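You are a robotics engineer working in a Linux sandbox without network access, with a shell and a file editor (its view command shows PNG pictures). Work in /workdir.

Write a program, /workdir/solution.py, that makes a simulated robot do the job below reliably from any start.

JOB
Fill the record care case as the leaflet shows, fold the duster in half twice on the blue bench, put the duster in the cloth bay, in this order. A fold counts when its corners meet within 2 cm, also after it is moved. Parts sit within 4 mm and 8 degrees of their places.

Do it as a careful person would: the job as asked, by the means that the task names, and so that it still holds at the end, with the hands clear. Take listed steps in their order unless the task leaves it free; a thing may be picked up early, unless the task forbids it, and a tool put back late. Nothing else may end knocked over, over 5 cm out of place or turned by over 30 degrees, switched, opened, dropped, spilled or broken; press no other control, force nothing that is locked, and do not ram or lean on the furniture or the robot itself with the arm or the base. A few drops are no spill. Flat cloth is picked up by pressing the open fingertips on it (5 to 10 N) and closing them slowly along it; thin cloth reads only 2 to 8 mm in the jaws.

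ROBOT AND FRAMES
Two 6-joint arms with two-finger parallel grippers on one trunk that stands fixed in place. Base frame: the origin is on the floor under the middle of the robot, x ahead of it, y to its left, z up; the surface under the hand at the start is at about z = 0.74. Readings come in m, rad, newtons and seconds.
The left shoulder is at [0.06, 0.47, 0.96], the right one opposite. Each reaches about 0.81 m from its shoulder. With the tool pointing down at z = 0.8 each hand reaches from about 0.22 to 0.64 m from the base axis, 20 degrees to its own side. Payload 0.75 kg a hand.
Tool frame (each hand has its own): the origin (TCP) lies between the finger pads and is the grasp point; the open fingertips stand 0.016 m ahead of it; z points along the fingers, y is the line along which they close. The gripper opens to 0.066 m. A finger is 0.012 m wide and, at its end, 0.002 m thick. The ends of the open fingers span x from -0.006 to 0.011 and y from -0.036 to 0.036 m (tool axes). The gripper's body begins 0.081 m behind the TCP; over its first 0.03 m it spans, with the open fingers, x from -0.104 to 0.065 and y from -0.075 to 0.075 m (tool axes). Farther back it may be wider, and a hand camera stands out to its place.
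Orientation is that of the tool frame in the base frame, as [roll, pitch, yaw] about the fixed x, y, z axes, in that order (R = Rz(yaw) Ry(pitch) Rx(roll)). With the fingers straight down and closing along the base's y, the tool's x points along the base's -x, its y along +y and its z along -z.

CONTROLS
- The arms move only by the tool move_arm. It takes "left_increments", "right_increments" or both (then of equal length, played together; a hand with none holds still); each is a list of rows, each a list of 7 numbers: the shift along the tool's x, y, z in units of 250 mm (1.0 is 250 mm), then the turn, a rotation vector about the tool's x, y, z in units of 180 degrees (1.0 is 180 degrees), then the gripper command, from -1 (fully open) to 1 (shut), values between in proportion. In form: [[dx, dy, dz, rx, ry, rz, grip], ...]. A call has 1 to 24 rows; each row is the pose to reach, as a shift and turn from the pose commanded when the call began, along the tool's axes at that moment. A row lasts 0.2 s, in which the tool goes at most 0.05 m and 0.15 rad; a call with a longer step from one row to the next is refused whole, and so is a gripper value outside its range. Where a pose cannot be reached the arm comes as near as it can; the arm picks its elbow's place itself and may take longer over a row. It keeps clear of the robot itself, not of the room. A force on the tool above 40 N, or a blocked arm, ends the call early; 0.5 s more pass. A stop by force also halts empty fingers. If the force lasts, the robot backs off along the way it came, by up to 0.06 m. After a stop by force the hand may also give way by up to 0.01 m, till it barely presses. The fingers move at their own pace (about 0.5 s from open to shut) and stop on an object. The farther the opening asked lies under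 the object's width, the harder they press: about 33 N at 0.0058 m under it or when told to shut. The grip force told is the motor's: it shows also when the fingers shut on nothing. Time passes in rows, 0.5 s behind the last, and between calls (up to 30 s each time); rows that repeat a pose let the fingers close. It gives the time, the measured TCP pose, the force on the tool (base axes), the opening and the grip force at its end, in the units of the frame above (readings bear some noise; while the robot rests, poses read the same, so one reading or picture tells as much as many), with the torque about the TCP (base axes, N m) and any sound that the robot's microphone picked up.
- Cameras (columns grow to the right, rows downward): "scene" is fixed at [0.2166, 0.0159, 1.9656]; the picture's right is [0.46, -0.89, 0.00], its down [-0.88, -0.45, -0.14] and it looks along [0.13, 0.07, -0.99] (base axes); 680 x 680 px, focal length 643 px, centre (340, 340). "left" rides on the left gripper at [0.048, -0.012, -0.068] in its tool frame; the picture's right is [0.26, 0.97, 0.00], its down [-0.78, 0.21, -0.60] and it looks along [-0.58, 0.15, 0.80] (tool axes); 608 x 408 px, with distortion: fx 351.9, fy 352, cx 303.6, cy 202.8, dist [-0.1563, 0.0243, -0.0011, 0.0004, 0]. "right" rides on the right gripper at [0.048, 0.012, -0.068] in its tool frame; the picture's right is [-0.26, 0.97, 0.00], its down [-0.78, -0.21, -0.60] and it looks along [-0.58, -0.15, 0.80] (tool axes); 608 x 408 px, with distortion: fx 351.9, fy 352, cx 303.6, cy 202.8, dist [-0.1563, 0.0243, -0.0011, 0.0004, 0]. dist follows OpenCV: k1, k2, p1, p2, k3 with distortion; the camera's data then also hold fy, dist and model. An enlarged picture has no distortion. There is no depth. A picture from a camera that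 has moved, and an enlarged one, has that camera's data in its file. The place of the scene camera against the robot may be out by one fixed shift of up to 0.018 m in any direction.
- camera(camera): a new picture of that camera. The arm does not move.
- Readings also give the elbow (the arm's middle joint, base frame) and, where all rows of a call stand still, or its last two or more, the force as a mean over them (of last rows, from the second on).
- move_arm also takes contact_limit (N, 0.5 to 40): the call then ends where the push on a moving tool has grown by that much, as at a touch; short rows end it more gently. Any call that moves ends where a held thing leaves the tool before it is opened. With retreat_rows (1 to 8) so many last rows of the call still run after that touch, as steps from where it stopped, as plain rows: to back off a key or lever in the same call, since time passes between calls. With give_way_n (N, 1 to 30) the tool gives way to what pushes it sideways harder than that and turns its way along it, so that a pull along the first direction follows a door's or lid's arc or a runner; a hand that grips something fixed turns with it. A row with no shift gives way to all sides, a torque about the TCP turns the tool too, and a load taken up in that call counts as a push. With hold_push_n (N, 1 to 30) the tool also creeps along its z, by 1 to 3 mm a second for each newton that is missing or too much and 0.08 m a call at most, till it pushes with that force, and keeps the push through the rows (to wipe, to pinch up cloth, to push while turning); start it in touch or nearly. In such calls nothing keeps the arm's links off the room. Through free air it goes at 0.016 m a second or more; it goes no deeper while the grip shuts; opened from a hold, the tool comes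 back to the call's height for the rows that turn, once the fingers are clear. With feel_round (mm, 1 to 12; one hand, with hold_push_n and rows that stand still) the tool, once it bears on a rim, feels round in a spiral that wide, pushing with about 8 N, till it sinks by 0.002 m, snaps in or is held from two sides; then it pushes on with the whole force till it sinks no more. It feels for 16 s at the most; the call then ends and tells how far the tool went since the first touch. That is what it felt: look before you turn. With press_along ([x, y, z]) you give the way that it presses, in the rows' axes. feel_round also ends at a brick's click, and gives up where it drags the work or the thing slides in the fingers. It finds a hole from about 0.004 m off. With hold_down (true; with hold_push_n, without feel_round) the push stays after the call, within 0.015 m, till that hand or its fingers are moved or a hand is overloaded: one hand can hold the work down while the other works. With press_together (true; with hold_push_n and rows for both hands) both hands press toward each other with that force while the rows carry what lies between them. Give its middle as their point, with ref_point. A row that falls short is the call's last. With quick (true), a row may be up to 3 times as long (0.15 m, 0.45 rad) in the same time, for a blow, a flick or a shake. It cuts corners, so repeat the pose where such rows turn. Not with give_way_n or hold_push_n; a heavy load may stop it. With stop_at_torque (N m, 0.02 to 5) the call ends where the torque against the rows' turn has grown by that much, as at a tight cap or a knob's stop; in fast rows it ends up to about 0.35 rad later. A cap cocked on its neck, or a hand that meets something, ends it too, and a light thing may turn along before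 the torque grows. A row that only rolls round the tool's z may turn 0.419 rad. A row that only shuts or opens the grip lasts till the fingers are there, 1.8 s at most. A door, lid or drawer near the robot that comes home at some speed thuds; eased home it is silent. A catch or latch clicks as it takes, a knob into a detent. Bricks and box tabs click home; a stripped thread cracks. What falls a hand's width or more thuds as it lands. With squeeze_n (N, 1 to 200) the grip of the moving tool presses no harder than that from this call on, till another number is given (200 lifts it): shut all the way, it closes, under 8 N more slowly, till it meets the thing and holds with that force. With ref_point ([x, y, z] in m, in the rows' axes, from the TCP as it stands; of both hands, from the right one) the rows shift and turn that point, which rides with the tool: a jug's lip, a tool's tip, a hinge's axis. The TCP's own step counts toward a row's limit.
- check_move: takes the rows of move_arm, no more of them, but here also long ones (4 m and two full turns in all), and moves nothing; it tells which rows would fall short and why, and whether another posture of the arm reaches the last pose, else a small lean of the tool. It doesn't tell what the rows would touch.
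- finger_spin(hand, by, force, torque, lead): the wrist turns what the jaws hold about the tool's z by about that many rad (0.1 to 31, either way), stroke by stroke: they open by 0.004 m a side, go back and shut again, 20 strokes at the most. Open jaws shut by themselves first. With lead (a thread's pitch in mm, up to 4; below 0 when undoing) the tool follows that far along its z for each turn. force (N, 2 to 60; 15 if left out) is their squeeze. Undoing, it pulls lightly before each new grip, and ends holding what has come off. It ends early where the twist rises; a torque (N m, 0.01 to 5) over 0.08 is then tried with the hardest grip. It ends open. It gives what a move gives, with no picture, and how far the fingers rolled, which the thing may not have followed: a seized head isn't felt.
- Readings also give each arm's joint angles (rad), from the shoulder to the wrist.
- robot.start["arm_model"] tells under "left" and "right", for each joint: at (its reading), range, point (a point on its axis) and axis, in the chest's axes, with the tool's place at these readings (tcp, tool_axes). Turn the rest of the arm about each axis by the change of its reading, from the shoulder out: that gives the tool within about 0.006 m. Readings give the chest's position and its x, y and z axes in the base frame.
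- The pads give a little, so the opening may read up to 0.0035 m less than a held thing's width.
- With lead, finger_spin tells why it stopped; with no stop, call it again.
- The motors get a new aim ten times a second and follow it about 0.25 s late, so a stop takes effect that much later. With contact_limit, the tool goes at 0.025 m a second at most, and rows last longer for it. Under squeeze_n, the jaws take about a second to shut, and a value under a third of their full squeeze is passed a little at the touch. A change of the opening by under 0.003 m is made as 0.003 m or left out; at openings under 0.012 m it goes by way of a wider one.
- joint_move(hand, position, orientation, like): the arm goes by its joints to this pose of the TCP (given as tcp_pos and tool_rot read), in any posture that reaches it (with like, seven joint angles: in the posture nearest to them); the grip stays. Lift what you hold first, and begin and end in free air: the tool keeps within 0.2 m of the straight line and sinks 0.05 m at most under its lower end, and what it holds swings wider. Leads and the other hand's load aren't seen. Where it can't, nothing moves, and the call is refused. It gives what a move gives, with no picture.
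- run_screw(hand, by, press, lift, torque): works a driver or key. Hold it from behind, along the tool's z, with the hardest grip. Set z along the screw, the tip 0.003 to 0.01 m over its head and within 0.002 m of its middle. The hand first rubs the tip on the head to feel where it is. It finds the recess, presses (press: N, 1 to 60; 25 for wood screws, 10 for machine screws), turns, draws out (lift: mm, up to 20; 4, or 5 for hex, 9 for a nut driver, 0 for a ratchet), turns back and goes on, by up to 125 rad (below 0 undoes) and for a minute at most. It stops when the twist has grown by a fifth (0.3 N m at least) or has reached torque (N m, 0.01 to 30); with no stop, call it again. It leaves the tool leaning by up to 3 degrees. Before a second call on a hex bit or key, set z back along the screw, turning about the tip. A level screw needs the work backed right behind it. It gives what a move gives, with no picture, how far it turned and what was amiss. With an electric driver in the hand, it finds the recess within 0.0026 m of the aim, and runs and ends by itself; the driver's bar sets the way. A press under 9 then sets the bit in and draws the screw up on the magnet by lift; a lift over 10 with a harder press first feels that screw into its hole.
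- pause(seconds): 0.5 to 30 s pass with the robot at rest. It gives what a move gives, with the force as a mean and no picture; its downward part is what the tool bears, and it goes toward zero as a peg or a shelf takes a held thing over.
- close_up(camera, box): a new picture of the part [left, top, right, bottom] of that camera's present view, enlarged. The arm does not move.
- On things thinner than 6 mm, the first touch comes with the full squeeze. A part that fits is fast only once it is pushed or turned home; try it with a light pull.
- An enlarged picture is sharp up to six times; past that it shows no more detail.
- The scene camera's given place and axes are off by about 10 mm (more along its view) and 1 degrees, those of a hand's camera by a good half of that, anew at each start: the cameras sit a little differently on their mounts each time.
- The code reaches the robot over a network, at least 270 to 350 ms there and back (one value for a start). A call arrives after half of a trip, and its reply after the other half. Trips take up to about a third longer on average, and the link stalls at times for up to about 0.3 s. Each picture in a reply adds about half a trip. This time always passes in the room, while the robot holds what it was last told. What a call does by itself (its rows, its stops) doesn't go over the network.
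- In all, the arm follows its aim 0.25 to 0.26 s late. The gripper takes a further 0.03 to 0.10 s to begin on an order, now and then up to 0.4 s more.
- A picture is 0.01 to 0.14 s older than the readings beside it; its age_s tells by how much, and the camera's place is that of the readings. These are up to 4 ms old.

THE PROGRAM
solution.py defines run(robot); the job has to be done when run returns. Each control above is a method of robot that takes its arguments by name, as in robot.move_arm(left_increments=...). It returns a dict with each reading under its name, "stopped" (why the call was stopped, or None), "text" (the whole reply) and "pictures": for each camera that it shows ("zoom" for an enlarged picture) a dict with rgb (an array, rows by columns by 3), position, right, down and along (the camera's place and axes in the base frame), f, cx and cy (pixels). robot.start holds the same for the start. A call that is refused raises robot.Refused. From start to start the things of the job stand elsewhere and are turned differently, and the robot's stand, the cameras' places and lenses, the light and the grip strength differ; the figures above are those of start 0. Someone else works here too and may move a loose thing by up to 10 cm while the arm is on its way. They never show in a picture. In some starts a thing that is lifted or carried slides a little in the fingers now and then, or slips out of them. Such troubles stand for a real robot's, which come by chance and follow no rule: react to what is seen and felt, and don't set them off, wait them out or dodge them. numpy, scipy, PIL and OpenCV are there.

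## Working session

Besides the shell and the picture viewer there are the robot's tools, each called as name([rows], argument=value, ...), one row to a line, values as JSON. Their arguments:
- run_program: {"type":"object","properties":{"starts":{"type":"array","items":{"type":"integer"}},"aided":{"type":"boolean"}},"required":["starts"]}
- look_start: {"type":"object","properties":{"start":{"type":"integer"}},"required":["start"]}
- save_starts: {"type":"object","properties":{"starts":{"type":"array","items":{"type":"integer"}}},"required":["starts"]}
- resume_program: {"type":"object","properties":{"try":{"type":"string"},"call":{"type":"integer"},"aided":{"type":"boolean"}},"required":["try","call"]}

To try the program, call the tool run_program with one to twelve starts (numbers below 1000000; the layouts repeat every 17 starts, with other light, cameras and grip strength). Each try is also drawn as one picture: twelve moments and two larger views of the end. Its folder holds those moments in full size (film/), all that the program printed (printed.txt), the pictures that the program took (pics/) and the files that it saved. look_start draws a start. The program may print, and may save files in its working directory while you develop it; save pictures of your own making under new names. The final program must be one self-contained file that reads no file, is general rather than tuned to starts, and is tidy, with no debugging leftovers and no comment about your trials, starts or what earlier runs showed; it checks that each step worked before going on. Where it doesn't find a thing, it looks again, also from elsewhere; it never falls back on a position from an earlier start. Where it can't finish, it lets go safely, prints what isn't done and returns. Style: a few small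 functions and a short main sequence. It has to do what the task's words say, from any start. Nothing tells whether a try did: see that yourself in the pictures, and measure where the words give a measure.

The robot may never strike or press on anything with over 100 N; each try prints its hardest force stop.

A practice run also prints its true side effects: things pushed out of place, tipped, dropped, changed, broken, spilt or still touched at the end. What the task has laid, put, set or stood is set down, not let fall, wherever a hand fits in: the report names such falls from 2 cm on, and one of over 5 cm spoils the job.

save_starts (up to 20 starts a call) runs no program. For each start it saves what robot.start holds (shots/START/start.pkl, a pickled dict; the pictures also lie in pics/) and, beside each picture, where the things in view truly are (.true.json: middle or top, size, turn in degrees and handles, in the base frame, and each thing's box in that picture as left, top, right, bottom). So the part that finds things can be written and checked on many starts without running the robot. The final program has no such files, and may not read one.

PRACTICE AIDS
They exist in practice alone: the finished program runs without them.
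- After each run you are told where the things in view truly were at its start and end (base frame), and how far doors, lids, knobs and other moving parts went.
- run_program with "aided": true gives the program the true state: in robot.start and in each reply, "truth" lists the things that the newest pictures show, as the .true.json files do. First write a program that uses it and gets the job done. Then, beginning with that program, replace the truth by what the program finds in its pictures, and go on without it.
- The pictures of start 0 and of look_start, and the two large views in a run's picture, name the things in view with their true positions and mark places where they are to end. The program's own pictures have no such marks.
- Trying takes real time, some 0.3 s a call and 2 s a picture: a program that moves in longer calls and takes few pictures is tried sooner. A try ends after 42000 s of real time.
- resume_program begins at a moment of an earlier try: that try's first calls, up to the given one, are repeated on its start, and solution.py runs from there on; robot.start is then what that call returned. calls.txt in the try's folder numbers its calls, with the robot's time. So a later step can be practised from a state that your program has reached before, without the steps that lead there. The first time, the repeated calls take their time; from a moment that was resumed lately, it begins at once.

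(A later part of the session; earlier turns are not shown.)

```bash
cd /workdir; cat src/10_geometry.py src/20_vision.py
```

```text
"""Fill the record care case, fold the duster twice and lay it in the cloth bay.

All poses are 4x4 matrices in one room frame: that of the scene camera, levelled on the case.
The case also serves as the target on which both arms are calibrated.
"""
from collections import namedtuple
from copy import copy
from functools import cache
from itertools import product

import cv2
import numpy as np
from scipy.optimize import least_squares
from scipy.spatial import ConvexHull
from scipy.spatial.transform import Rotation

BENCH = 0.74


class Unfinished(Exception):
    """A step of the job could not be done."""


class Retry(Exception):
    """Things are not as they were seen, or an arm was stopped; the step begins anew with a fresh look."""


# ---------------------------------------------------------------- geometry

def pose(shift=(0, 0, 0), turn=(0, 0, 0)):
    T = np.eye(4)
    T[:3, :3] = cv2.Rodrigues(np.array(turn, float))[0]
    T[:3, 3] = shift
    return T


def flat(x, y, z, yaw=0.0):
    return pose((x, y, z), (0, 0, yaw))


def inv(T):
    U = np.eye(4)
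    U[:3, :3] = T[:3, :3].T
    U[:3, 3] = -U[:3, :3] @ T[:3, 3]
    return U


def apply(T, points):
    return np.asarray(points) @ T[:3, :3].T + T[:3, 3]


def twist(T):
    """Shift and rotation vector of a pose."""
    return np.r_[T[:3, 3], Rotation.from_matrix(T[:3, :3]).as_rotvec()]


def heading(T):
    return np.arctan2(T[1, 0], T[0, 0])


def raised(T, height):
    return pose((0, 0, height)) @ T


def blend(A, B, share):
    step = share * twist(inv(A) @ B)
    return A @ pose(step[:3], step[3:])


def tool(point, yaw, tilt=0.0):
    """Tool pose with the fingers down, leaning by tilt toward the heading yaw; they close across it."""
    return pose(point, (0, 0, yaw)) @ pose(turn=(0, np.pi - tilt, 0))


def unit(v):
    return v / (np.linalg.norm(v, axis=-1, keepdims=True) + 1e-12)


def lift(points, z):
    return np.c_[points, np.broadcast_to(z, len(points))]


def grid(*axes):
    return np.stack(np.meshgrid(*axes, indexing="ij"), -1).reshape(-1, len(axes))


def outside(core, radius, points):
    """Signed distance in the plane from a rectangle of half size core, grown by radius."""
    d = np.abs(points[..., :2]) - core
    return np.linalg.norm(np.maximum(d, 0), axis=-1) + np.minimum(d.max(-1), 0) - radius


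def outline(core, radius, spacing):
    """Points round that grown rectangle, and their outward normals."""
    points, normals = [], []
    if radius > 0:
        count = 4 * int(np.ceil(radius * np.pi / 2 / spacing))
        angle = (np.arange(count) + 0.5) * 2 * np.pi / count
        normals.append(np.c_[np.cos(angle), np.sin(angle)])
        points.append(np.sign(normals[0]) * core + radius * normals[0])
    for axis, sign in product((0, 1), (-1, 1)):
        count = int(2 * core[1 - axis] / spacing)
        along = ((np.arange(count) + 0.5) / max(count, 1) * 2 - 1) * core[1 - axis]
        normals.append(np.tile(sign * np.eye(2)[axis], (count, 1)))
        points.append(normals[-1] * (core[axis] + radius) + np.outer(along, np.eye(2)[1 - axis]))
    return np.vstack(points), np.vstack(normals)


# ---------------------------------------------------------------- pictures

class View:
    """A picture with its lens and its camera's pose: as told, and as corrected (T)."""

    def __init__(self, picture):
        self.rgb = picture["rgb"]
        self.smooth = cv2.GaussianBlur(self.rgb.astype(np.float32), (0, 0), 0.8)
        self.focal = np.array([picture["f"], picture.get("fy", picture["f"])])
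        self.centre = np.array([picture["cx"], picture["cy"]]) - 0.5
        self.dist = np.array(picture.get("dist", np.zeros(5)), float)
        axes = np.column_stack([picture[k] for k in ("right", "down", "along")])
        self.told = self.T = pose(picture["position"], Rotation.from_matrix(axes).as_rotvec())
        self.hidden = np.zeros(self.rgb.shape[:2], np.uint8)

    def project(self, points):
        d = (points - self.T[:3, 3]) @ self.T[:3, :3]
        depth = np.maximum(d[..., 2], 1e-3)
        x, y = d[..., 0] / depth, d[..., 1] / depth
        k1, k2, p1, p2, k3 = self.dist
        r2 = np.minimum(x * x + y * y, 2.0)
        gain = 1 + r2 * (k1 + r2 * (k2 + r2 * k3))
        bent = [x * gain + 2 * p1 * x * y + p2 * (r2 + 2 * x * x), y * gain + 2 * p2 * x * y + p1 * (r2 + 2 * y * y)]
        return np.stack(bent, -1) * self.focal + self.centre

    def shows(self, pixels, margin=3):
        height, width = self.hidden.shape
        u, v = np.moveaxis(np.clip(pixels, 0, (width - 1, height - 1)).astype(int), -1, 0)
        return (u >= margin) & (u < width - margin) & (v >= margin) & (v < height - margin) & (self.hidden[v, u] == 0)

    def colours(self, pixels):
        """Colours at a table of pixels (rows x columns x 2)."""
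        return cv2.remap(self.smooth, pixels.astype(np.float32), None, cv2.INTER_LINEAR, borderMode=cv2.BORDER_REPLICATE)

    def tints(self, pixels):
        """Those colours as PAINTS has them; the bench is the bluest large thing in view."""
        sample = self.smooth[::8, ::8].reshape(-1, 3) + 8
        blue = sample[:, 2] / sample[:, 0]
        bench = np.median(sample[blue >= np.quantile(blue, 0.7)], axis=0)
        return np.log((self.colours(pixels) + 8) / bench) @ np.array([[3, 0, 1], [-3, -3, 1], [0, 3, 1]]) / 3

    def top_view(self, xs, ys, z):
        """The picture as a map of the plane at height z, and where it is known."""
        pixels = self.project(lift(grid(xs, ys), z)).reshape(len(xs), len(ys), 2)
        return self.colours(pixels), self.shows(pixels)


def edge_pixels(view, edges, T):
    """Those edge points of a model at T that the view can see, with their pixels and normals there."""
    points, tangents = edges(apply(inv(T), view.T[:3, 3]))
    pixels = view.project(apply(T, points))
    along = unit(view.project(apply(T, points + 1e-4 * tangents)) - pixels)
    seen = view.shows(pixels)
    return points[seen], pixels[seen], along[seen] @ [[0, -1], [1, 0]]


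def find_edges(view, pixels, normals, span, signed):
    """Offset and strength of the sharpest step in colour (signed: rise in red) along each normal."""
    steps = np.arange(-span - 1, span + 1.01, 0.5)
    line = pixels[:, None] + steps[:, None] * normals[:, None]
    side = (normals @ [[0, 1], [-1, 0]])[:, None]
    profile = sum(view.colours(line + k * side) for k in (-1, 0, 1)) / 3
    rise = profile[:, 2:] - profile[:, :-2]
    rise = rise[..., 0] if signed else np.linalg.norm(rise, axis=-1) / 1.5
    peak = (rise[:, 1:-1] >= rise[:, :-2]) & (rise[:, 1:-1] >= rise[:, 2:])
    merit = peak * np.sqrt(np.maximum(rise[:, 1:-1], 0)) * np.exp(-0.7 * (steps[2:-2] / span) ** 2)
    best = merit.argmax(1)
    a, b, c = (rise[np.arange(len(best)), best + k] for k in range(3))
    offset = steps[best + 2] + 0.25 * np.clip((a - c) / np.minimum(a - 2 * b + c, -1e-6), -1, 1)
    return offset, np.where(merit.max(1) > 0, b, 0)


def align(view, edges, T, sigma, spans, signed=False):
    """Move a model from T, about as far as sigma allows, till its edges lie on those of the picture.

    Gives the pose, the share of its edges that were found there, and the pose's information matrix.
    """
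    start, prior, share, information = T, np.diag(1 / np.square(sigma)), 0.0, np.zeros((6, 6))
    for span in spans:
        points, pixels, normals = edge_pixels(view, edges, T)
        if len(points) < 25:
            return T, 0.0, information
        offset, strength = find_edges(view, pixels, normals, span, signed)
        moved = [view.project(apply(T @ pose(d[:3], d[3:]), points)) for d in 1e-6 * np.eye(6)]
        J = ((np.array(moved) - pixels) * normals).sum(-1).T / 1e-6
        drift, step = twist(inv(start) @ T), np.zeros(6)
        for scale in span / np.array([1.5, 2.5, 4, 4]):
            weight = np.clip((strength - 1.5) / 6, 0, 1) / (1 + ((offset - J @ step) / scale) ** 2) / scale ** 2
            information = J.T @ (weight[:, None] * J) / 4
            step = np.linalg.solve(information + prior, J.T @ (weight * offset) / 4 - prior @ drift)
        T = T @ pose(step[:3], step[3:])
        share = np.mean((np.abs(offset - J @ step) < span / 2) & (strength > 3))
    return T, share, information


# ---------------------------------------------------------------- the case

FLOOR, FOAM, RIM = 0.006, 0.018, 0.030
DEPTH = FOAM - FLOOR
CASE = np.array([0.1025, 0.185])
TRAY = (0.0, -0.098), (0.0965, 0.081), 0.0
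BAY = (0.0, 0.084), (0.0965, 0.095), 0.0
POCKETS = {  # middle, half size and radius, in the order of the leaflet
    "bubble level": ((0.0, -0.158), (0, 0), 0.015),
    "single adapter": ((0.0, -0.109), (0, 0), 0.020),
    "record weight": ((0.0, -0.049), (0, 0), 0.026),
    "spare stylus pod": ((-0.066, -0.154), (0.016, 0.016), 0.0),
    "record brush": ((-0.066, -0.070), (0.017, 0.047), 0.0),
    "stylus fluid bottle": ((0.066, -0.102), (0, 0), 0.013),
    "stylus brush": ((0.066, -0.154), (0, 0), 0.010),
    "wash bottle": ((0.066, -0.046), (0, 0), 0.018),
}


def within(shape, points):
    middle, core, radius = shape
    return -outside(core, radius, points[..., :2] - middle)


def case_edges(eye):
    """The edges of the case that can be seen from eye, each directed with its lighter side to the left."""
    found = []

    def depth(shape, points, z):
        return within(shape, eye + (points - eye) * (z - eye[2]) / (points[:, 2:] - eye[2]))

    def add(points, lighter, seen):
        found.append((points[seen], lift(lighter[seen] @ [[0, -1], [1, 0]], 0)))

    for pocket in POCKETS.values():
        points, out = outline(pocket[1], pocket[2], 0.003)
        top, bottom = lift(points + pocket[0], FOAM), lift(points + pocket[0], FLOOR)
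        add(top, -out, (depth(pocket, top, FLOOR) > 0.001) & (depth(TRAY, top, RIM) > 0.001))
        add(top, out, (depth(pocket, top, FLOOR) < -0.003) & (depth(TRAY, top, RIM) > 0.001))
        add(bottom, -out, (depth(pocket, bottom, FOAM) > 0.001) & (depth(TRAY, bottom, RIM) > 0.001))
    points, out = outline(CASE, 0, 0.006)
    add(lift(points, RIM), -out, ((eye[:2] - points) * out).sum(1) < -0.005)
    points, out = outline(TRAY[1], 0, 0.006)
    facing = ((eye[:2] - points - TRAY[0]) * out).sum(1)
    add(lift(points + TRAY[0], RIM), out, facing > 0.005)
    add(lift(points + TRAY[0], FOAM), out, facing < -0.005)
    return tuple(np.vstack(part) for part in zip(*found))


def match_case(view, around, span, yaws):
    """Where a map of the case's light wood best matches the view, within span of a point."""
    cell, half = 0.004, 0.22
    ticks = np.arange(-span - half, span + half, cell)
    colours, known = view.top_view(around[0] + ticks, around[1] + ticks, BENCH + FOAM)
    wood = np.clip((colours[..., 0] - 0.75 * colours[..., 2]) / np.median(view.smooth[..., 1]), 0.25, 0.6)
    wood = np.where(known, wood - 0.4, 0).astype(np.float32)
    inner, best = np.arange(-half, half, cell), (-np.inf,)
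    for yaw in yaws:
        points = apply(flat(0, 0, 0, -yaw), lift(grid(inner, inner), 0))
        light = (within(TRAY, points) < 0) | np.any([within(p, points) > 0.001 for p in POCKETS.values()], axis=0)
        edge = outside(CASE, 0, points)
        model = np.where(edge < 0, np.where(within(BAY, points) > 0.01, 0.3, 2.0 * light - 1), -1.0 * (edge < 0.012))
        scores = cv2.matchTemplate(wood, model.reshape(len(inner), -1).astype(np.float32), cv2.TM_CCORR)
        _, score, _, (column, row) = cv2.minMaxLoc(scores)
        if score > best[0]:
            best = score, flat(around[0] + ticks[row] + half, around[1] + ticks[column] + half, BENCH, yaw)
    return best[1]


def fit_case(view, guess, sigma=(0.02, 0.02, 0.02, 0.05, 0.05, 0.1), spans=(12, 9, 6, 4, 2.5, 1.5, 1.5)):
    return align(view, case_edges, guess, sigma, spans, signed=True)
```

```bash
cd /workdir; cat src/30_arm.py src/35_scene.py
```

```text
# ---------------------------------------------------------------- the arms

UPPER, FORE, HAND, CRANK = np.hypot(0.05955, 0.3), 0.3, 0.1997, np.arctan2(0.05955, 0.3)
OPEN = 0.066
SAFE = BENCH + 0.16
MOUNTS = {"left": pose((0.0476, -0.0125, -0.0677), (-0.5435, -0.4178, 1.2642)),
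          "right": pose((0.0475, 0.0125, -0.0668), (-0.4484, -0.5820, 1.7592))}
ERROR_SIGMA = np.repeat([0.015, 0.05, 0.02, 0.02, 0.004, 0.007], 3)


def forward(q):
    """Tool pose from the shoulder for six joint angles."""
    upper = pose(turn=(0, 0, q[0])) @ pose(turn=(0, q[1] + CRANK, 0)) @ pose((0, 0, UPPER), (0, q[2] - CRANK, 0))
    return upper @ pose((0, 0, FORE), (0, 0, q[3])) @ pose(turn=(0, q[4], 0)) @ pose((0, 0, HAND), (0, 0, q[5]))


def backward(T):
    """Joint angles for a tool pose from the shoulder; the elbow stays a little bent where it is out of reach."""
    wrist = T[:3, 3] - HAND * T[:3, 2]
    bend = np.arccos(np.clip((wrist @ wrist - UPPER ** 2 - FORE ** 2) / (2 * UPPER * FORE), -1, 0.96))
    waist = np.arctan2(wrist[1], wrist[0])
    lean = np.arctan2(np.hypot(*wrist[:2]), wrist[2]) - np.arctan2(FORE * np.sin(bend), UPPER + FORE * np.cos(bend))
    M = (pose(turn=(0, 0, waist)) @ pose(turn=(0, lean + bend, 0))).T @ T
    return np.array([waist, lean - CRANK, bend + CRANK, np.arctan2(M[1, 2], M[0, 2]),
                     np.arccos(np.clip(M[2, 2], -1, 1)), np.arctan2(M[2, 1], -M[2, 0])])


def moments(q, load):
    """Torque on the shoulder from the arm and its load, and on the elbow and the wrist from the load alone."""
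    elbow = UPPER * np.sin(q[1] + CRANK)
    wrist, reach = elbow + FORE * np.sin(q[1] + q[2]), np.hypot(*forward(q)[:2, 3])
    return np.array([0, 8 * elbow + 7.9 * wrist + (3.4 + load) * reach, load * (reach - elbow), 0, load * (reach - wrist), 0])


def friction_lead(q, direction, load):
    """How far the joints' aim has to lie from q to hold them there (direction 0) or to move them on (+-1)."""
    torque = moments(q, load)
    sag = (0, 0, 5, 0, 0, 0) + torque * (0, 3.7, 3, 0, 10, 0)
    band = (3, 12.5, 7.5, 1.5, 4.5, 2.5) + torque * (0, 1.2, 0.5, 0, 2, 0)
    return (band * direction - sag) / 1000


def sweep(start, end, pace=1.0):
    """A path on which all joints turn evenly."""
    count = int(np.abs((end - start) / (0.07, 0.1, 0.13, 0.12, 0.12, 0.12)).max() / pace) + 1
    return [start + (end - start) * (k + 1) / count for k in range(count)]


def finger_corners(opening, side):
    """Corners of the wedge that holds one finger, in the tool frame."""
    tip = grid((-0.006, 0.011), (0, 0.003), (0.016,))
    root = grid((-0.031, 0.035), (0, 0.032), (-0.052,))
    return (np.vstack([tip, root]) + (0, opening / 2, 0)) * (1, side, 1)


class Arm:
    """One arm, moved and read in the room frame."""

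    def __init__(self, robot, side):
        self.robot, self.side = robot, side
        self.shoulder = pose(np.add(robot.start["arm_model"][side]["point"][1], robot.start["chest position"]))
        self.errors = np.zeros(18)  # joint offsets, then shift and turn of the arm's foot and of its camera
        self.trim = np.zeros(6)  # what the joints need on top of their lead, as learnt at the present spot
        self.grip, self.load = OPEN, 0.0
        self.read(robot.start)
        self.aim = self.told

    def read(self, reply):
        turn = Rotation.from_euler("xyz", reply[self.side + "_tool_rot"]).as_rotvec()
        self.told = pose(reply[self.side + "_tcp_pos"], turn)
        self.opening = reply[self.side + "_opening"]
        self.force = np.array(reply[self.side + "_force"])

    @property
    def q(self):
        return backward(inv(self.shoulder) @ self.told)

    @property
    def T(self):
        return self.place(self.q)

    def place(self, q):
        return self.shoulder @ pose(self.errors[6:9], self.errors[9:12]) @ forward(q + self.errors[:6])

    def joints(self, T):
        return backward(inv(self.shoulder @ pose(self.errors[6:9], self.errors[9:12])) @ T) - self.errors[:6]

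    def reaches(self, T):
        q = self.joints(T)
        return abs(q[0]) < 1.5 and -0.6 < q[1] < 1.19 and 0.55 < q[2] < 2.65 and abs(q[3]) < 1.7 and 0.3 < q[4] < 2.1 and abs(q[5]) < 2.9

    def eye(self, told):
        """True pose of the hand camera from the pose told with a picture."""
        mount = MOUNTS[self.side]
        q = backward(inv(self.shoulder) @ told @ inv(mount))
        return self.place(q) @ pose(self.errors[12:15], self.errors[15:]) @ mount

    def look(self):
        view = View(self.robot.camera(camera=self.side)["pictures"][self.side])
        self.told = view.told @ inv(MOUNTS[self.side])
        view.T = self.eye(view.told)
        for side in (-1, 1):
            corners = finger_corners(self.opening, side)
            share = np.linspace(0, 1, 8)[:, None, None, None]
            points = (corners[:4, None] * (1 - share) + corners[None, 4:] * share).reshape(-1, 3)
            pixels = view.project(apply(self.T, points)).astype(np.int32)
            cv2.fillConvexPoly(view.hidden, cv2.convexHull(pixels), 1)
        return view

    def jump(self, T):
        """Go through free air by the robot's own planning, which also sets the aim anew."""
        self.aim = self.shoulder @ forward(self.joints(T))
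        angles = Rotation.from_matrix(self.aim[:3, :3]).as_euler("xyz")
        check([self], self.robot.joint_move(hand=self.side, position=self.aim[:3, 3].tolist(), orientation=angles.tolist()))

    def row(self, aim):
        return [*(twist(inv(self.aim) @ aim) / np.repeat([0.25, np.pi], 3)).tolist(), float(1 - 2 * self.grip / OPEN)]

    def lead(self, q, direction):
        return q + friction_lead(q, direction, self.load) + self.trim

    def leads(self, path, rest):
        """Joint aims that lead each joint along a path against its friction; at rest the lead is taken off."""
        steps = np.diff([self.q] + path, axis=0)
        steps += 0.3 * (path[-1] - self.q) * (len(path) < 9)
        aims = [self.lead(q, np.clip(step / 0.0008, -1, 1)) for q, step in zip(path, steps)]
        return aims + [aims[-1]] * 2 + [self.lead(path[-1], 0)] if rest else aims

    def follow(self, path, rest=True):
        play({self: self.leads(path, rest)})

    def line(self, start, goal, step):
        gap = twist(inv(start) @ goal)
        count = int(max(np.linalg.norm(gap[:3]) / step, np.linalg.norm(gap[3:]) / 0.11)) + 1
        return [self.joints(blend(start, goal, (k + 1) / count)) for k in range(count)]

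    def move(self, *goals, step=0.03, rest=True):
        """Go straight from pose to pose."""
        self.follow([q for leg in zip((self.T, *goals), goals) for q in self.line(*leg, step)], rest)

    def lower(self, start, goal, step=0.002):
        """Come from start to goal in one steady move, as small corrections stick and jump; gives what it is off."""
        self.follow(self.line(self.T, start, 0.008) + self.line(start, goal, step))
        return (self.T - goal)[:3, 3]

    def settle(self, start, goal, tolerance, tries=3):
        """Come down like that through free air, learning the joints' friction, till it ends near enough."""
        for _ in range(tries):
            off = self.lower(start, goal, 0.003)
            self.trim = self.trim + np.clip(0.6 * (self.joints(goal) - self.q), -0.006, 0.006)
            if np.linalg.norm(off * (1, 1, 0.6)) < tolerance:
                return

    def swing(self, goal):
        """Go to a pose high above the bench by turning all joints evenly."""
        self.follow(sweep(self.q, self.joints(goal)))

    def stay(self, grips, **options):
        """Keep the aim while the jaws go through these openings."""
        self.grip = grips[-1]
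        rows = [[0.0] * 6 + [float(1 - 2 * grip / OPEN)] for grip in grips]
        check([self], self.robot.move_arm(**{self.side + "_increments": rows}, **options))

    def parking(self):
        out = np.sign(self.shoulder[1, 3])
        return tool(self.shoulder[:3, 3] + (0.2, 0.24 * out, 0.04), 0.6 * out)


def check(arms, reply):
    """Take the readings of a call. One that ended early leaves the arms resting where they got to."""
    for arm in arms:
        arm.read(reply)
    if reply["stopped"] or "out of reach" in reply["text"]:
        for arm in arms:
            arm.aim = arm.shoulder @ forward(arm.lead(arm.q, 0))
        raise Retry(reply["stopped"] or "out of reach")


def play(aims):
    """Play each arm's list of joint aims as rows, all in step."""
    rows = {arm: [arm.aim] for arm in aims}
    for angles in zip(*aims.values()):
        legs = {arm: (rows[arm][-1], arm.shoulder @ forward(q)) for arm, q in zip(aims, angles)}
        steps = np.array([twist(inv(start) @ end) for start, end in legs.values()]).reshape(-1, 2, 3)
        count = int((np.linalg.norm(steps, axis=-1) / (0.047, 0.14)).max()) + 1
        for arm, leg in legs.items():
            rows[arm] += [blend(*leg, (k + 1) / count) for k in range(count)]
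    for first in range(1, len(rows[arm]), 24):
        batch = {arm: poses[first:first + 24] for arm, poses in rows.items()}
        check(batch, arm.robot.move_arm(**{arm.side + "_increments": [arm.row(T) for T in batch[arm]] for arm in batch}))
        for arm in batch:
            arm.aim = batch[arm][-1]


def viewpoints(arm, case, count):
    """Poses from which the hand camera sees the case, as unlike in their joint angles as can be."""
    mount, options = MOUNTS[arm.side][:3, 3], []
    middle, sight = apply(case, (0, -0.07, FOAM)), unit(np.array([-0.42, mount[1], 0.9]))
    for yaw, tilt, roll in product(np.radians(np.arange(-120, 121, 10)), np.arange(-0.45, 0.7, 0.18), (-0.35, 0, 0.35)):
        turned = tool((0, 0, 0), yaw, tilt) @ pose(turn=roll * sight)
        for distance in np.arange(0.22, 0.8, 0.06):
            T = pose(middle - apply(turned, mount + distance * sight)) @ turned
            if 0.25 < T[0, 3] < middle[0] + 0.1 and SAFE < T[2, 3] < SAFE + 0.2 and arm.reaches(T):
                options.append((distance + 0.1 * abs(tilt + 0.2), T))
    if len(options) < count:
        raise Unfinished("the %s hand has no view of the case" % arm.side)
    options.sort(key=lambda option: option[0])
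    poses = [T for cost, T in options if cost < options[0][0] + 0.18]
    angles, chosen = np.array([arm.joints(T) for T in poses]) * (2, 3, 2, 1.5, 1.5, 0.6), [0]
    while len(chosen) < count:
        chosen.append(np.linalg.norm(angles[:, None] - angles[chosen], axis=-1).min(1).argmax())
    order = [chosen.pop(0)]
    while chosen:
        order.append(chosen.pop(np.linalg.norm(angles[chosen] - angles[order[-1]], axis=1).argmin()))
    return [poses[k] for k in order]


def solve_errors(arm, case, sightings):
    """Set the arm's errors to those that best explain how its camera saw the case."""
    def misfit(errors):
        arm.errors = errors
        gaps = [root @ twist(inv(arm.eye(told) @ seen) @ case) for told, seen, root in sightings]
        return np.r_[np.ravel(gaps), errors / ERROR_SIGMA]

    arm.errors = least_squares(misfit, arm.errors, loss="soft_l1", f_scale=3, x_scale=ERROR_SIGMA, max_nfev=12).x


def sight_case(view, guess):
    """The case as the camera sees it, with the weight of that sighting; None if it is not found."""
    seen, share, information = fit_case(view, guess)
    if share < 0.7:
        return None
    spread = np.linalg.inv(information + np.eye(6)) + np.diag(np.repeat([1.5e-4, 4e-4], 3) ** 2)
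    return view.told, inv(view.T) @ seen, np.linalg.cholesky(np.linalg.inv(spread)).T


def calibrate(arm, case, count=8):
    """Find the arm's errors from pictures of the case."""
    views, sightings = [], []
    for T in viewpoints(arm, case, count):
        arm.swing(T)
        views.append(arm.look())
        guess = case if len(sightings) > 2 else match_case(views[-1], case[:2, 3], 0.09, heading(case) + np.arange(-0.2, 0.21, 0.05))
        sightings += filter(None, [sight_case(views[-1], guess)])
        if sightings:
            solve_errors(arm, case, sightings)
    for view in views:
        view.T = arm.eye(view.told)
    sightings = list(filter(None, [sight_case(view, case) for view in views]))
    if len(sightings) < 5:
        raise Unfinished("the %s hand's camera did not find the case" % arm.side)
    solve_errors(arm, case, sightings)



# ---------------------------------------------------------------- what stands where

SURE, LIKELY = 1.1, 0.85  # least match for a part to count as seen: anywhere, and where it is expected
UPRIGHT = np.cos(np.radians(8))


def hide(view, points, hidden=1):
    """Mark what lies in and just round these points' outline as not seen, or as seen."""
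    pixels = np.clip(view.project(points.reshape(-1, 3)), -3000, 3000).astype(np.int32)
    hull = cv2.convexHull(pixels)
    cv2.fillConvexPoly(view.hidden, hull, hidden)
    cv2.polylines(view.hidden, [hull], True, hidden, 5 if hidden else 13)


def without(view, places):
    """A copy of the view in which these parts are blanked out."""
    other = copy(view)
    other.hidden = view.hidden.copy()
    for part, T in places.items():
        hide(other, apply(T, part.mesh))
    return other


class Scene:
    """The case, the parts and the leaflet, as the fixed camera shows them once it is levelled on the case."""

    def __init__(self, robot):
        self.robot, self.places = robot, {}
        self.whole = View(robot.camera(camera="scene")["pictures"]["scene"])
        guess = match_case(self.whole, (0.45, -0.1), 0.45, np.radians(np.arange(-180, 180, 4)))
        view = self.zoom(guess[:3, 3], 0.23)
        seen, share, _ = fit_case(view, guess, sigma=(0.02, 0.02, 0.02, 0.02, 0.02, 0.1))
        if share < 0.6:
            raise Unfinished("the case was not found")
        self.case = flat(seen[0, 3], seen[1, 3], BENCH, heading(seen))
        self.whole.T = self.case @ inv(seen) @ view.T

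    def zoom(self, point, half):
        """An enlarged picture of what lies within half of a point."""
        size = np.array(self.whole.rgb.shape[1::-1])
        reach = min(half * self.whole.focal[0] / np.linalg.norm(point - self.whole.T[:3, 3]), size.min() / 2 - 2)
        middle = np.clip(self.whole.project(np.asarray(point)), reach, size - reach)
        box = np.r_[middle - reach, middle + reach].round().astype(int).tolist()
        view = View(self.robot.close_up(camera="scene", box=box)["pictures"]["zoom"])
        view.T = self.whole.T
        return view

    def pocket(self, part):
        return self.case @ flat(*POCKETS[part.name][0], FLOOR, np.pi / 2)

    def seated(self, part):
        if part not in self.places:
            return False
        off = inv(self.pocket(part)) @ self.places[part]
        return np.linalg.norm(off[:3, 3]) < 0.0035 and off[2, 2] > UPRIGHT and (part.round or np.cos(part.symmetry * heading(off)) > 0.85)

    def find_case(self, view):
        """Follow the case if it has been moved, with the parts in it."""
        planar, before = (0.01, 0.01, 1e-5, 1e-5, 1e-5, 0.05), self.case
        case, share, _ = fit_case(without(view, self.places), before, planar, (6, 4, 2.5, 1.5))
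        if share < 0.6:
            guess = match_case(view, before[:2, 3], 0.16, heading(before) + np.radians(np.arange(-60, 61, 3)))
            case, share, _ = fit_case(view, guess, planar)
        if share < 0.4:
            raise Unfinished("the case was not found")
        self.case = case
        for part, T in self.places.items():
            if support(before, T[:3, 3]) > BENCH:
                self.places[part] = case @ inv(before) @ T

    def find_leaflet(self, view):
        """The outline of the leaflet on the bench: the largest patch of paper beyond the case."""
        cell, self.leaflet = 0.004, None
        xs, ys = np.arange(0.3, 1.0, cell), self.case[1, 3] + np.arange(-0.6, 0.6, cell)
        points = lift(grid(xs, ys), BENCH)
        pixels = view.project(points).reshape(len(xs), len(ys), 2)
        tints = view.tints(pixels)
        paper = (tints[..., 2] > 0.25) & (np.abs(tints[..., :2] - (0.2, -0.25)) < (0.1, 0.15)).all(-1) & view.shows(pixels)
        paper &= (outside(CASE, 0.04, apply(inv(self.case), points)) > 0).reshape(paper.shape)
        paper = cv2.morphologyEx(paper.astype(np.uint8), cv2.MORPH_CLOSE, np.ones((3, 3)))
        cv2.drawContours(paper, cv2.findContours(paper, cv2.RETR_EXTERNAL, cv2.CHAIN_APPROX_NONE)[0], -1, 1, -1)
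        paper = cv2.morphologyEx(paper, cv2.MORPH_OPEN, cv2.getStructuringElement(cv2.MORPH_ELLIPSE, (13, 13)))
        patches = cv2.findContours(paper, cv2.RETR_EXTERNAL, cv2.CHAIN_APPROX_NONE)[0]
        if patches:
            self.leaflet = ConvexHull(max(patches, key=cv2.contourArea)[:, 0, ::-1] * cell + (xs[0], ys[0])).equations

    def find_bare(self, view):
        """Spots with nothing but blue bench round them."""
        cell = 0.004
        xs, ys = np.arange(0.2, 0.75, cell), self.case[1, 3] + np.arange(-0.5, 0.5, cell)
        points = lift(grid(xs, ys), BENCH).reshape(len(xs), len(ys), 3)
        pixels = view.project(points)
        blue = (np.abs(view.tints(pixels)) < (0.08, 0.08, 0.4)).all(-1) & view.shows(pixels)
        blue = cv2.erode(blue.astype(np.uint8), np.ones((21, 21)), borderValue=0)
        self.bare = points[::6, ::6][blue[::6, ::6] > 0]

    def off_leaflet(self, points):
        return np.ones(len(points)) if self.leaflet is None else (lift(points[:, :2], 1) @ self.leaflet.T).max(1)

    def find_part(self, view, part):
        """Its pose, looked for where it was, then upright elsewhere, then toppled; None if it is not seen."""
        others = {other: T for other, T in self.places.items() if other is not part}

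        def free(points):
            gaps = [np.linalg.norm(points[:, :2] - apply(T, other.middle)[:2], axis=1) - 0.015 for other, T in others.items()]
            return np.min(gaps + [self.off_leaflet(points)], axis=0) > 0

        def fit(T):
            sunk = T[2, 2] > UPRIGHT and within(TRAY, apply(inv(self.case), T[:3, 3])) > 0 and T[2, 3] < BENCH + FOAM - 0.003
            return fit_part(view, part.sunk() if sunk else part, T, 0.003 if sunk else 0.006)

        fits = [fit(self.places[part])] if part in self.places else []
        for upright in (True, False):
            if not any(match > SURE for _, match in fits):
                fits += map(fit, search_part(view, part, self.case, free, upright))
        T, match = max(fits, key=lambda pair: pair[1], default=(None, 0))
        expected = part in self.places and np.linalg.norm((T - self.places[part])[:3, 3]) < 0.008
        return T if match > (LIKELY if expected else SURE) else None

    def find_parts(self, view, parts):
        """Note where these parts are; gives those that the view does not show."""
        missing = []
        for part in parts:
            T = self.find_part(view, part)
            if T is None:
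                missing.append(part)
            else:
                self.places[part] = T
        return missing

    def clearance(self, points, ignore=()):
        """The least distance from these points to the case's walls, the leaflet and the parts."""
        local = apply(inv(self.case), points)
        walls = np.max([outside(CASE, 0, local), within(TRAY, local), within(BAY, local), local[:, 2] - RIM], axis=0)
        gaps = [walls.min(), (self.off_leaflet(points) + 0.3 * local[:, 2]).min() - 0.008]
        return min(gaps + [part.distance(apply(inv(T), points)).min() for part, T in self.places.items() if part not in ignore])
```

```bash
cd /workdir; cat src/40_plan.py src/50_pack.py
```

```text
# ---------------------------------------------------------------- planning a move

EASE = 0.003  # how far each finger opens to let go
PAD = np.array([0.0025, 0, 0.016])  # between the fingertips
BODY = np.vstack([  # the undersides of the rail, the motor and the camera, in the tool frame
    grid(np.linspace(-0.03, 0.034, 7), np.linspace(-0.075, 0.075, 15), [-0.065]),
    grid(np.linspace(-0.105, -0.04, 7), np.linspace(-0.075, 0.075, 15), [-0.081]),
    grid([-0.105, 0.065], np.linspace(-0.075, 0.075, 15), [-0.081, -0.11]),
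    grid([0.045, 0.056, 0.067], np.linspace(-0.025, 0.025, 5), [-0.066])])


@cache
def hand_points(opening):
    """Points all over the gripper, in the tool frame."""
    points = [BODY]
    for share in np.linspace(0, 1, 11) ** 1.3:
        half = np.array([0.0085 + 0.0215 * share, 0.0015 + 0.0125 * share])
        ring = np.vstack([outline(half, 0, 0.007)[0], grid((-1, 1), (-1, 1)) * half]) + (PAD[0], opening / 2 + half[1])
        points += [lift(ring * (1, side), PAD[2] - 0.061 * share) for side in (-1, 1)]
    return np.vstack(points)


def hand_room(scene, T, opening, part):
    """How far the gripper at T stays from everything but this part."""
    points = apply(T, hand_points(round(opening, 3)))
    return min(scene.clearance(points, [part]), points[:len(BODY), 2].min() - BENCH - FLOOR)


def crowding(room):
    return np.inf if room < 0.0015 else 60 * max(0.009 - room, 0) + 2 * max(0.03 - room, 0)


def strain(arm, T):
    """How awkward it is for the arm to work at T and above it."""
    if not (arm.reaches(T) and arm.reaches(raised(T, 0.05))):
        return np.inf
    q = arm.joints(T)
    return 0.1 * q[3] ** 2 + 0.02 * q[5] ** 2 + max(0.95 - q[2], 0) + max(0.7 - q[2], 0) + max(0.6 - q[4], 0)


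def effort(arm, T, part):
    """How hard it is for the shoulder to lift the part at T."""
    torque = moments(arm.joints(T) + arm.errors[:6], part.load)[1]
    return np.inf if torque > 11.2 else max(torque - 10.2, 0)


Grasp = namedtuple("Grasp", "cost arm T opening held")  # held: the part in the tool frame once the jaws are shut
Move = namedtuple("Move", "cost part grasp goal put")  # put: the step that takes it to its goal


def grasp_pose(part, place, yaw, tilt, along, low):
    """Tool pose with the fingertips no lower than low over the part's foot."""
    touch = min(0.008, (part.band[1] - low) / 2)
    height = low + touch * np.cos(tilt) + 0.0085 * abs(np.sin(tilt))
    return tool(apply(place, (along, 0, height)), yaw, tilt) @ pose((0, 0, touch) - PAD)


def grasps(scene, arms, part, direct):
    """The ways to take a part where it stands, the best first. As they shut, the jaws turn it by the skew."""
    place, found = scene.places[part], []
    alongs = (0, -0.014, 0.014, -0.027, 0.027) if part.long else (0,)
    skews = (0,) if part.round else (0, -0.15, 0.15) if direct else (0, -0.15, 0.15, -0.3, 0.3, -0.45, 0.45)
    low = part.band[0] if direct or part.band[0] > 0.015 else part.band[0] - 0.005
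    for arm, turn, along, skew in product(arms, range(part.symmetry), alongs, skews):
        yaw, known = heading(place) + 2 * np.pi * turn / part.symmetry, len(found)
        for tilt in np.arange(0, 0.5 if direct else 0.92, 0.06):
            T = grasp_pose(part, place, yaw + skew, tilt, along, low)
            cost = strain(arm, T) + tilt + 1.2 * abs(skew) + 10 * abs(along)
            for gap in (0.009, 0.0055) if cost < np.inf and len(found) < known + 6 else ():
                opening = min(part.width / np.cos(skew) + 0.035 * abs(np.tan(skew)) + 2 * gap, OPEN)
                room = hand_room(scene, T, opening, part)
                if room > 0.003:
                    held = inv(grasp_pose(part, place, yaw, tilt, along, low)) @ place
                    found.append(Grasp(cost + crowding(room) + 40 * (0.009 - gap), arm, T, opening, held))
    return sorted(found, key=lambda grasp: grasp.cost)


def best_move(scene, part, options, goals, limit, put):
    """The best grasp and pose to set the part down at, below a limit of cost; goals are pairs of cost and pose."""
    best = Move(limit, part, None, None, put)
    options = [grasp._replace(cost=grasp.cost + effort(grasp.arm, grasp.T, part)) for grasp in options[:40]]
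    for grasp, (cost, goal) in product(options, goals):
        cost += grasp.cost
        if cost < best.cost and np.linalg.norm(goal[:2, 3] - grasp.arm.shoulder[:2, 3]) < 0.76:
            T = goal @ inv(grasp.held)
            cost += strain(grasp.arm, T) + effort(grasp.arm, T, part)
            cost += crowding(hand_room(scene, T, part.width + 2 * EASE, part)) if cost < best.cost else 0
            best = Move(cost, part, grasp, goal, put) if cost < best.cost else best
    return best


def best_drag(scene, part, options):
    """The best way to slide a part that is too heavy to lift where it stands toward the arm."""
    place, best = scene.places[part], Move(-0.008, part, None, None, drag)
    body = apply(place, part.mesh[:, ::3].reshape(-1, 3))
    for grasp, angle in product(options[:24], np.arange(-1.2, 1.21, 0.15)):
        inward = np.r_[grasp.arm.shoulder[:2, 3] - place[:2, 3], 0]
        awkward = 0.005 * grasp.cost + 0.02 * max(1 - grasp.arm.joints(grasp.T)[2], 0)
        for length in np.arange(0.01, 0.2, 0.01):
            shift = pose(apply(flat(0, 0, 0, angle), length * unit(inward)))
            room = min(hand_room(scene, shift @ grasp.T, part.width + 2 * EASE, part), scene.clearance(apply(shift, body), [part]) - 0.004)
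            if room < 0.006 or not grasp.arm.reaches(shift @ grasp.T):
                break
            awkward = max(awkward, 0.012 - room)
            cost = awkward + 0.05 * length + max(np.linalg.norm(inward - shift[:3, 3]), 0.56) - np.linalg.norm(inward)
            best = Move(cost, part, grasp, shift @ place, drag) if cost < best.cost else best
    return best


def turned(place, count):
    return [place @ flat(0, 0, 0, 2 * np.pi * k / count) for k in range(count)]


def resting_places(scene, arms, part):
    """Free places in the bay and on the bench, cheapest where the arm next to the pockets can take the part well."""
    shoulder = min((arm.shoulder[:2, 3] for arm in arms), key=lambda s: np.linalg.norm(s - scene.pocket(part)[:2, 3]))
    bay = apply(scene.case, lift(grid(*[np.linspace(-0.054, 0.054, 5)] * 2) + BAY[0], FLOOR))
    spots, in_bay = [], within(BAY, apply(inv(scene.case), scene.places[part][:3, 3])) > 0
    for spot in scene.bare if in_bay else np.vstack([bay, scene.bare]):
        room = scene.clearance(spot[None] + (0, 0, 0.005), [part]) - part.size
        far = np.linalg.norm(spot[:2] - shoulder)
        way = np.linalg.norm(spot[:2] - scene.places[part][:2, 3])
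        if room > 0.012 and way > 0.04 and 0.33 < far < 0.65:
            spots.append((8 * max(0.05 - room, 0) + 6 * max(far - 0.54, 0) + way + 0.3 * (spot[2] > BENCH), spot))
    return [(cost, T) for cost, spot in sorted(spots, key=lambda spot: spot[0]) for T in turned(pose(spot), 18)]


def in_the_way(scene, arms, part):
    """The loose part that stands most in the way: of the best grasp on this one, or else in the bay."""
    alone = copy(scene)
    alone.places = {other: T for other, T in scene.places.items() if other is part or scene.seated(other)}
    options, others = grasps(alone, arms, part, False), set(scene.places) - set(alone.places)
    if not (options and others):
        raise Unfinished("the %s is out of reach" % part.name)
    needed = apply(scene.case, [(*BAY[0], RIM)]) if grasps(scene, arms, part, False) else apply(options[0].T, hand_points(OPEN))
    return min(others, key=lambda other: other.distance(apply(inv(scene.places[other]), needed)).min())


def plan_move(scene, arms, part):
    """The next move: the part to its pocket, else to a better place, else one that is in its way to another place."""
    pockets = [(0, T) for T in turned(scene.pocket(part), part.symmetry)]
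    direct = best_move(scene, part, grasps(scene, arms, part, True), pockets, np.inf, insert)
    for _ in range(3):
        if direct.cost < 1.0:
            return direct
        options = grasps(scene, arms, part, False)
        moves = [best_drag(scene, part, options)] if part.load > 2 and support(scene.case, scene.places[part][:3, 3]) == BENCH else []
        moves += [best_move(scene, part, options, resting_places(scene, arms, part), direct.cost - 0.5, set_down), direct]
        for move in moves:
            if move.grasp:
                return move
        part = in_the_way(scene, arms, part)
    raise Unfinished("there is no room for the hand at the %s" % part.name)


# ---------------------------------------------------------------- packing the case

SLIDE = 0.02  # room under a carried part, as it may slide down in the fingers


def travel(scene, arm, goal, part=None, held=None):
    """Go to a pose, up, across and down, no higher than it takes to pass over everything."""
    points = hand_points(round(arm.grip if part is None else part.width, 3))
    if part is not None:
        points = np.vstack([points, apply(held, part.mesh[::2, ::3]).reshape(-1, 3)])
    start, pace, arm.trim = arm.T, 1 / (1 + 0.5 * arm.load), np.zeros(6)
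    room = 0.012 if part is None else SLIDE
    for level in BENCH + np.arange(0.015, 0.25, 0.012):
        ends = [raised(T, max(level - apply(T, points)[:, 2].min(), 0)) for T in (start, goal)]
        path = sweep(*map(arm.joints, ends), pace)
        between = [arm.place(q) for q in np.linspace(arm.joints(ends[0]), path[-1], int(3 * len(path) * pace) + 2)]
        if all(scene.clearance(cloud, [part]) > room and cloud[:, 2].min() > BENCH + room for cloud in (apply(T, points) for T in between)):
            break
    arm.follow(arm.line(start, ends[0], 0.015 * pace) + path + arm.line(ends[1], goal, 0.015 * pace))


def park(scene, arm):
    travel(scene, arm, arm.parking())


def survey(scene, arms):
    """Look where everything stands; what the fixed camera does not show is looked for with the hands' cameras."""
    view = scene.zoom(apply(scene.case, (0.15, 0, 0)), 0.38)
    scene.find_case(view)
    scene.find_leaflet(view)
    scene.find_bare(view)
    missing = scene.find_parts(view, PARTS)
    if missing:
        raise Unfinished("the %s was not found" % missing[0].name)


def see_part(scene, arm, part, guess):
    """The part on its surface as the hand camera sees it now."""
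    T, match = fit_part(arm.look(), part, guess, 0.004, rise=0.001)
    if match < LIKELY or np.linalg.norm(T[:3, 3] - guess[:3, 3]) > 0.008:
        raise Retry("the %s is not where it was" % part.name)
    return T


def see_held(view, arm, part, held):
    """The part in the tool frame, also where it has slid or turned in the fingers."""
    view, points = without(view, {}), apply(held, part.mesh).reshape(-1, 3)
    hide(view, apply(arm.T, points[np.abs(points[:, 1]) < part.width / 2 + 0.002]), 0)
    steady = fit_part(view, part, arm.T @ held, 0.002, tilt=0.015, rise=0.001)
    slips = [pose((0, 0, z), (0, tip, 0)) for z, tip in product((-0.005, 0, 0.005, 0.01, 0.016), (0, -0.2, 0.2))]
    slid = max((fit_part(view, part, arm.T @ slip @ held, 0.003, tilt=0.12, rise=0.003) for slip in slips), key=lambda fit: fit[1])
    return inv(arm.T) @ (slid if slid[1] > steady[1] + 0.15 else steady)[0]


def see_case(scene, view, guess, places):
    """The case as the hand camera sees it now, if enough of it shows beside these parts."""
    view = without(view, places)
    if len(edge_pixels(view, case_edges, guess)[0]) < 60:
        return guess
    case, share, _ = fit_case(view, guess, (0.003, 0.003, 0.002, 0.006, 0.006, 0.01), (12, 8, 5, 3, 2, 2))
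    if share < 0.5:
        raise Retry("the case is not where it was")
    return case


def take(scene, part, grasp):
    """Shut the jaws on a part, looking at it again on the way."""
    arm, place = grasp.arm, scene.places[part]
    relative, arm.grip = inv(place) @ grasp.T, grasp.opening
    rise = apply(place, part.mesh)[..., 2].max() + 0.012 - apply(grasp.T, hand_points(OPEN))[:, 2].min()
    backs = [pose(rise * (np.array([0, 0, 1]) - share * np.r_[grasp.T[:2, 2], 0])) for share in (1, 0.5, 0)]
    back = max(backs, key=lambda back: min(hand_room(scene, blend(np.eye(4), back, k) @ grasp.T, grasp.opening, part) for k in (0.3, 0.6, 1)).clip(max=0.007))
    travel(scene, arm, back @ grasp.T)
    seen = see_part(scene, arm, part, place)
    T = raised(seen, place[2, 3] - seen[2, 3]) @ relative
    arm.settle(back @ T, blend(np.eye(4), back, 0.7) @ T, 0.002)
    arm.settle(blend(np.eye(4), back, 0.7) @ T, T, 0.0018)
    arm.stay([part.width + 0.004, 0, 0, 0])
    if abs(arm.opening - part.width) > 0.005:
        raise Retry("the jaws missed the %s" % part.name)
    arm.load = part.load
    return inv(arm.T) @ T @ grasp.held


def let_go(scene, arm, part):
    arm.load = 0.0
    arm.follow([arm.q])
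    arm.stay([part.width + 2 * EASE] * 3)
    arm.move(raised(arm.T, 0.035), step=0.008)


def set_down(scene, arm, part, held, goal):
    """Stand the held part on the bench or in the bay."""
    travel(scene, arm, raised(goal, SLIDE) @ inv(held), part, held)
    T = goal @ inv(see_held(arm.look(), arm, part, held))
    arm.lower(raised(T, 0.012), raised(T, -0.001))
    scene.places[part] = goal
    let_go(scene, arm, part)


def drag(scene, arm, part, held, goal):
    """Slide the held part over the bench."""
    arm.load = part.load / 2
    try:
        arm.move(pose(np.r_[(goal - arm.T @ held)[:2, 3], 0]) @ arm.T, step=0.004)
    finally:
        scene.places[part] = arm.T @ held
    let_go(scene, arm, part)


def nearest_turn(part, goal, T):
    """The goal, turned about its axis as much like T as the part's shape allows."""
    turn, step = heading(inv(goal) @ T), 2 * np.pi / part.symmetry
    return goal @ flat(0, 0, 0, turn if part.round else step * np.round(turn / step))


def shifted(T, ahead, aside, up):
    """The tool pose T shifted on the level, across and along its closing line, and up."""
    left = unit(T[:3, 1] * (1, 1, 0))
    return pose(ahead * np.cross(left, (0, 0, 1)) + aside * left + (0, 0, up)) @ T


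def sink(arm, T, bottom):
    """Lower a part into its pocket, from where T has it on the floor; tells whether it went in.

    One that catches with its edge tips in; it is then pushed on toward its lower end.
    """
    if arm.lower(raised(T, DEPTH + 0.01), raised(T, DEPTH - 0.0055))[2] > 0.003:
        return False
    return any(arm.lower(shifted(T, ahead, 0, DEPTH - 0.0055 + abs(ahead)), shifted(T, ahead / 2, 0, bottom))[2] < 0.0035
               for ahead in (0, 0.0025, -0.0025))


def insert(scene, arm, part, held, goal):
    """Bring the held part over its pocket by what the hand camera sees, and feel round till it goes in."""
    case, local = scene.case, inv(scene.case) @ goal
    others = {other: inv(case) @ T for other, T in scene.places.items() if other is not part}
    travel(scene, arm, raised(goal, DEPTH + SLIDE) @ inv(held), part, held)
    for ahead, aside in np.array([(3, 0), (11, 0), (-6, 0), (3, 9), (3, -9), (3, 0), (19, 0), (-14, 0)]) / 10000:
        view = arm.look()
        held = see_held(view, arm, part, held)
        case = see_case(scene, view, case, {**{other: case @ T for other, T in others.items()}, part: arm.T @ held})
        T = shifted(nearest_turn(part, case @ local, arm.T @ held) @ inv(held), ahead, aside, 0)
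        arm.settle(raised(T, DEPTH + 0.015), raised(T, DEPTH + 0.004), 0.0006)
        tips = apply(inv(case) @ T, hand_points(round(part.width, 3)))[:, 2].min()
        if sink(arm, T, max(FOAM + 0.0005 - tips, -0.001)):
            scene.places[part] = goal
            return let_go(scene, arm, part)
        arm.move(raised(T, DEPTH + 0.012), step=0.004)
    raise Retry("the %s does not go in" % part.name)


def withdraw(scene, arm, part, held):
    """After a step has failed: stand a part that is still held where it was, and park the hand."""
    if held is not None and abs(arm.opening - part.width) < 0.005:
        T = scene.places[part] @ inv(held)
        if np.linalg.norm((arm.T - T)[:2, 3]) > 0.008:
            travel(scene, arm, raised(T, SLIDE), part, held)
        arm.move(T, step=0.003)
    let_go(scene, arm, part)
    park(scene, arm)
    arm.jump(arm.parking())


def pack(scene, arms):
    """Put the parts in their pockets, in the order of the leaflet."""
    for _ in range(40):
        survey(scene, arms)
        waiting = [part for part in PARTS if not scene.seated(part)]
        if not waiting:
            return
        move, held = plan_move(scene, arms, waiting[0]), None
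        try:
            held = take(scene, move.part, move.grasp)
            move.put(scene, move.grasp.arm, move.part, held, move.goal)
            park(scene, move.grasp.arm)
        except Retry:
            withdraw(scene, move.grasp.arm, move.part, held)
    raise Unfinished("the %s is not in its pocket" % waiting[0].name)
```

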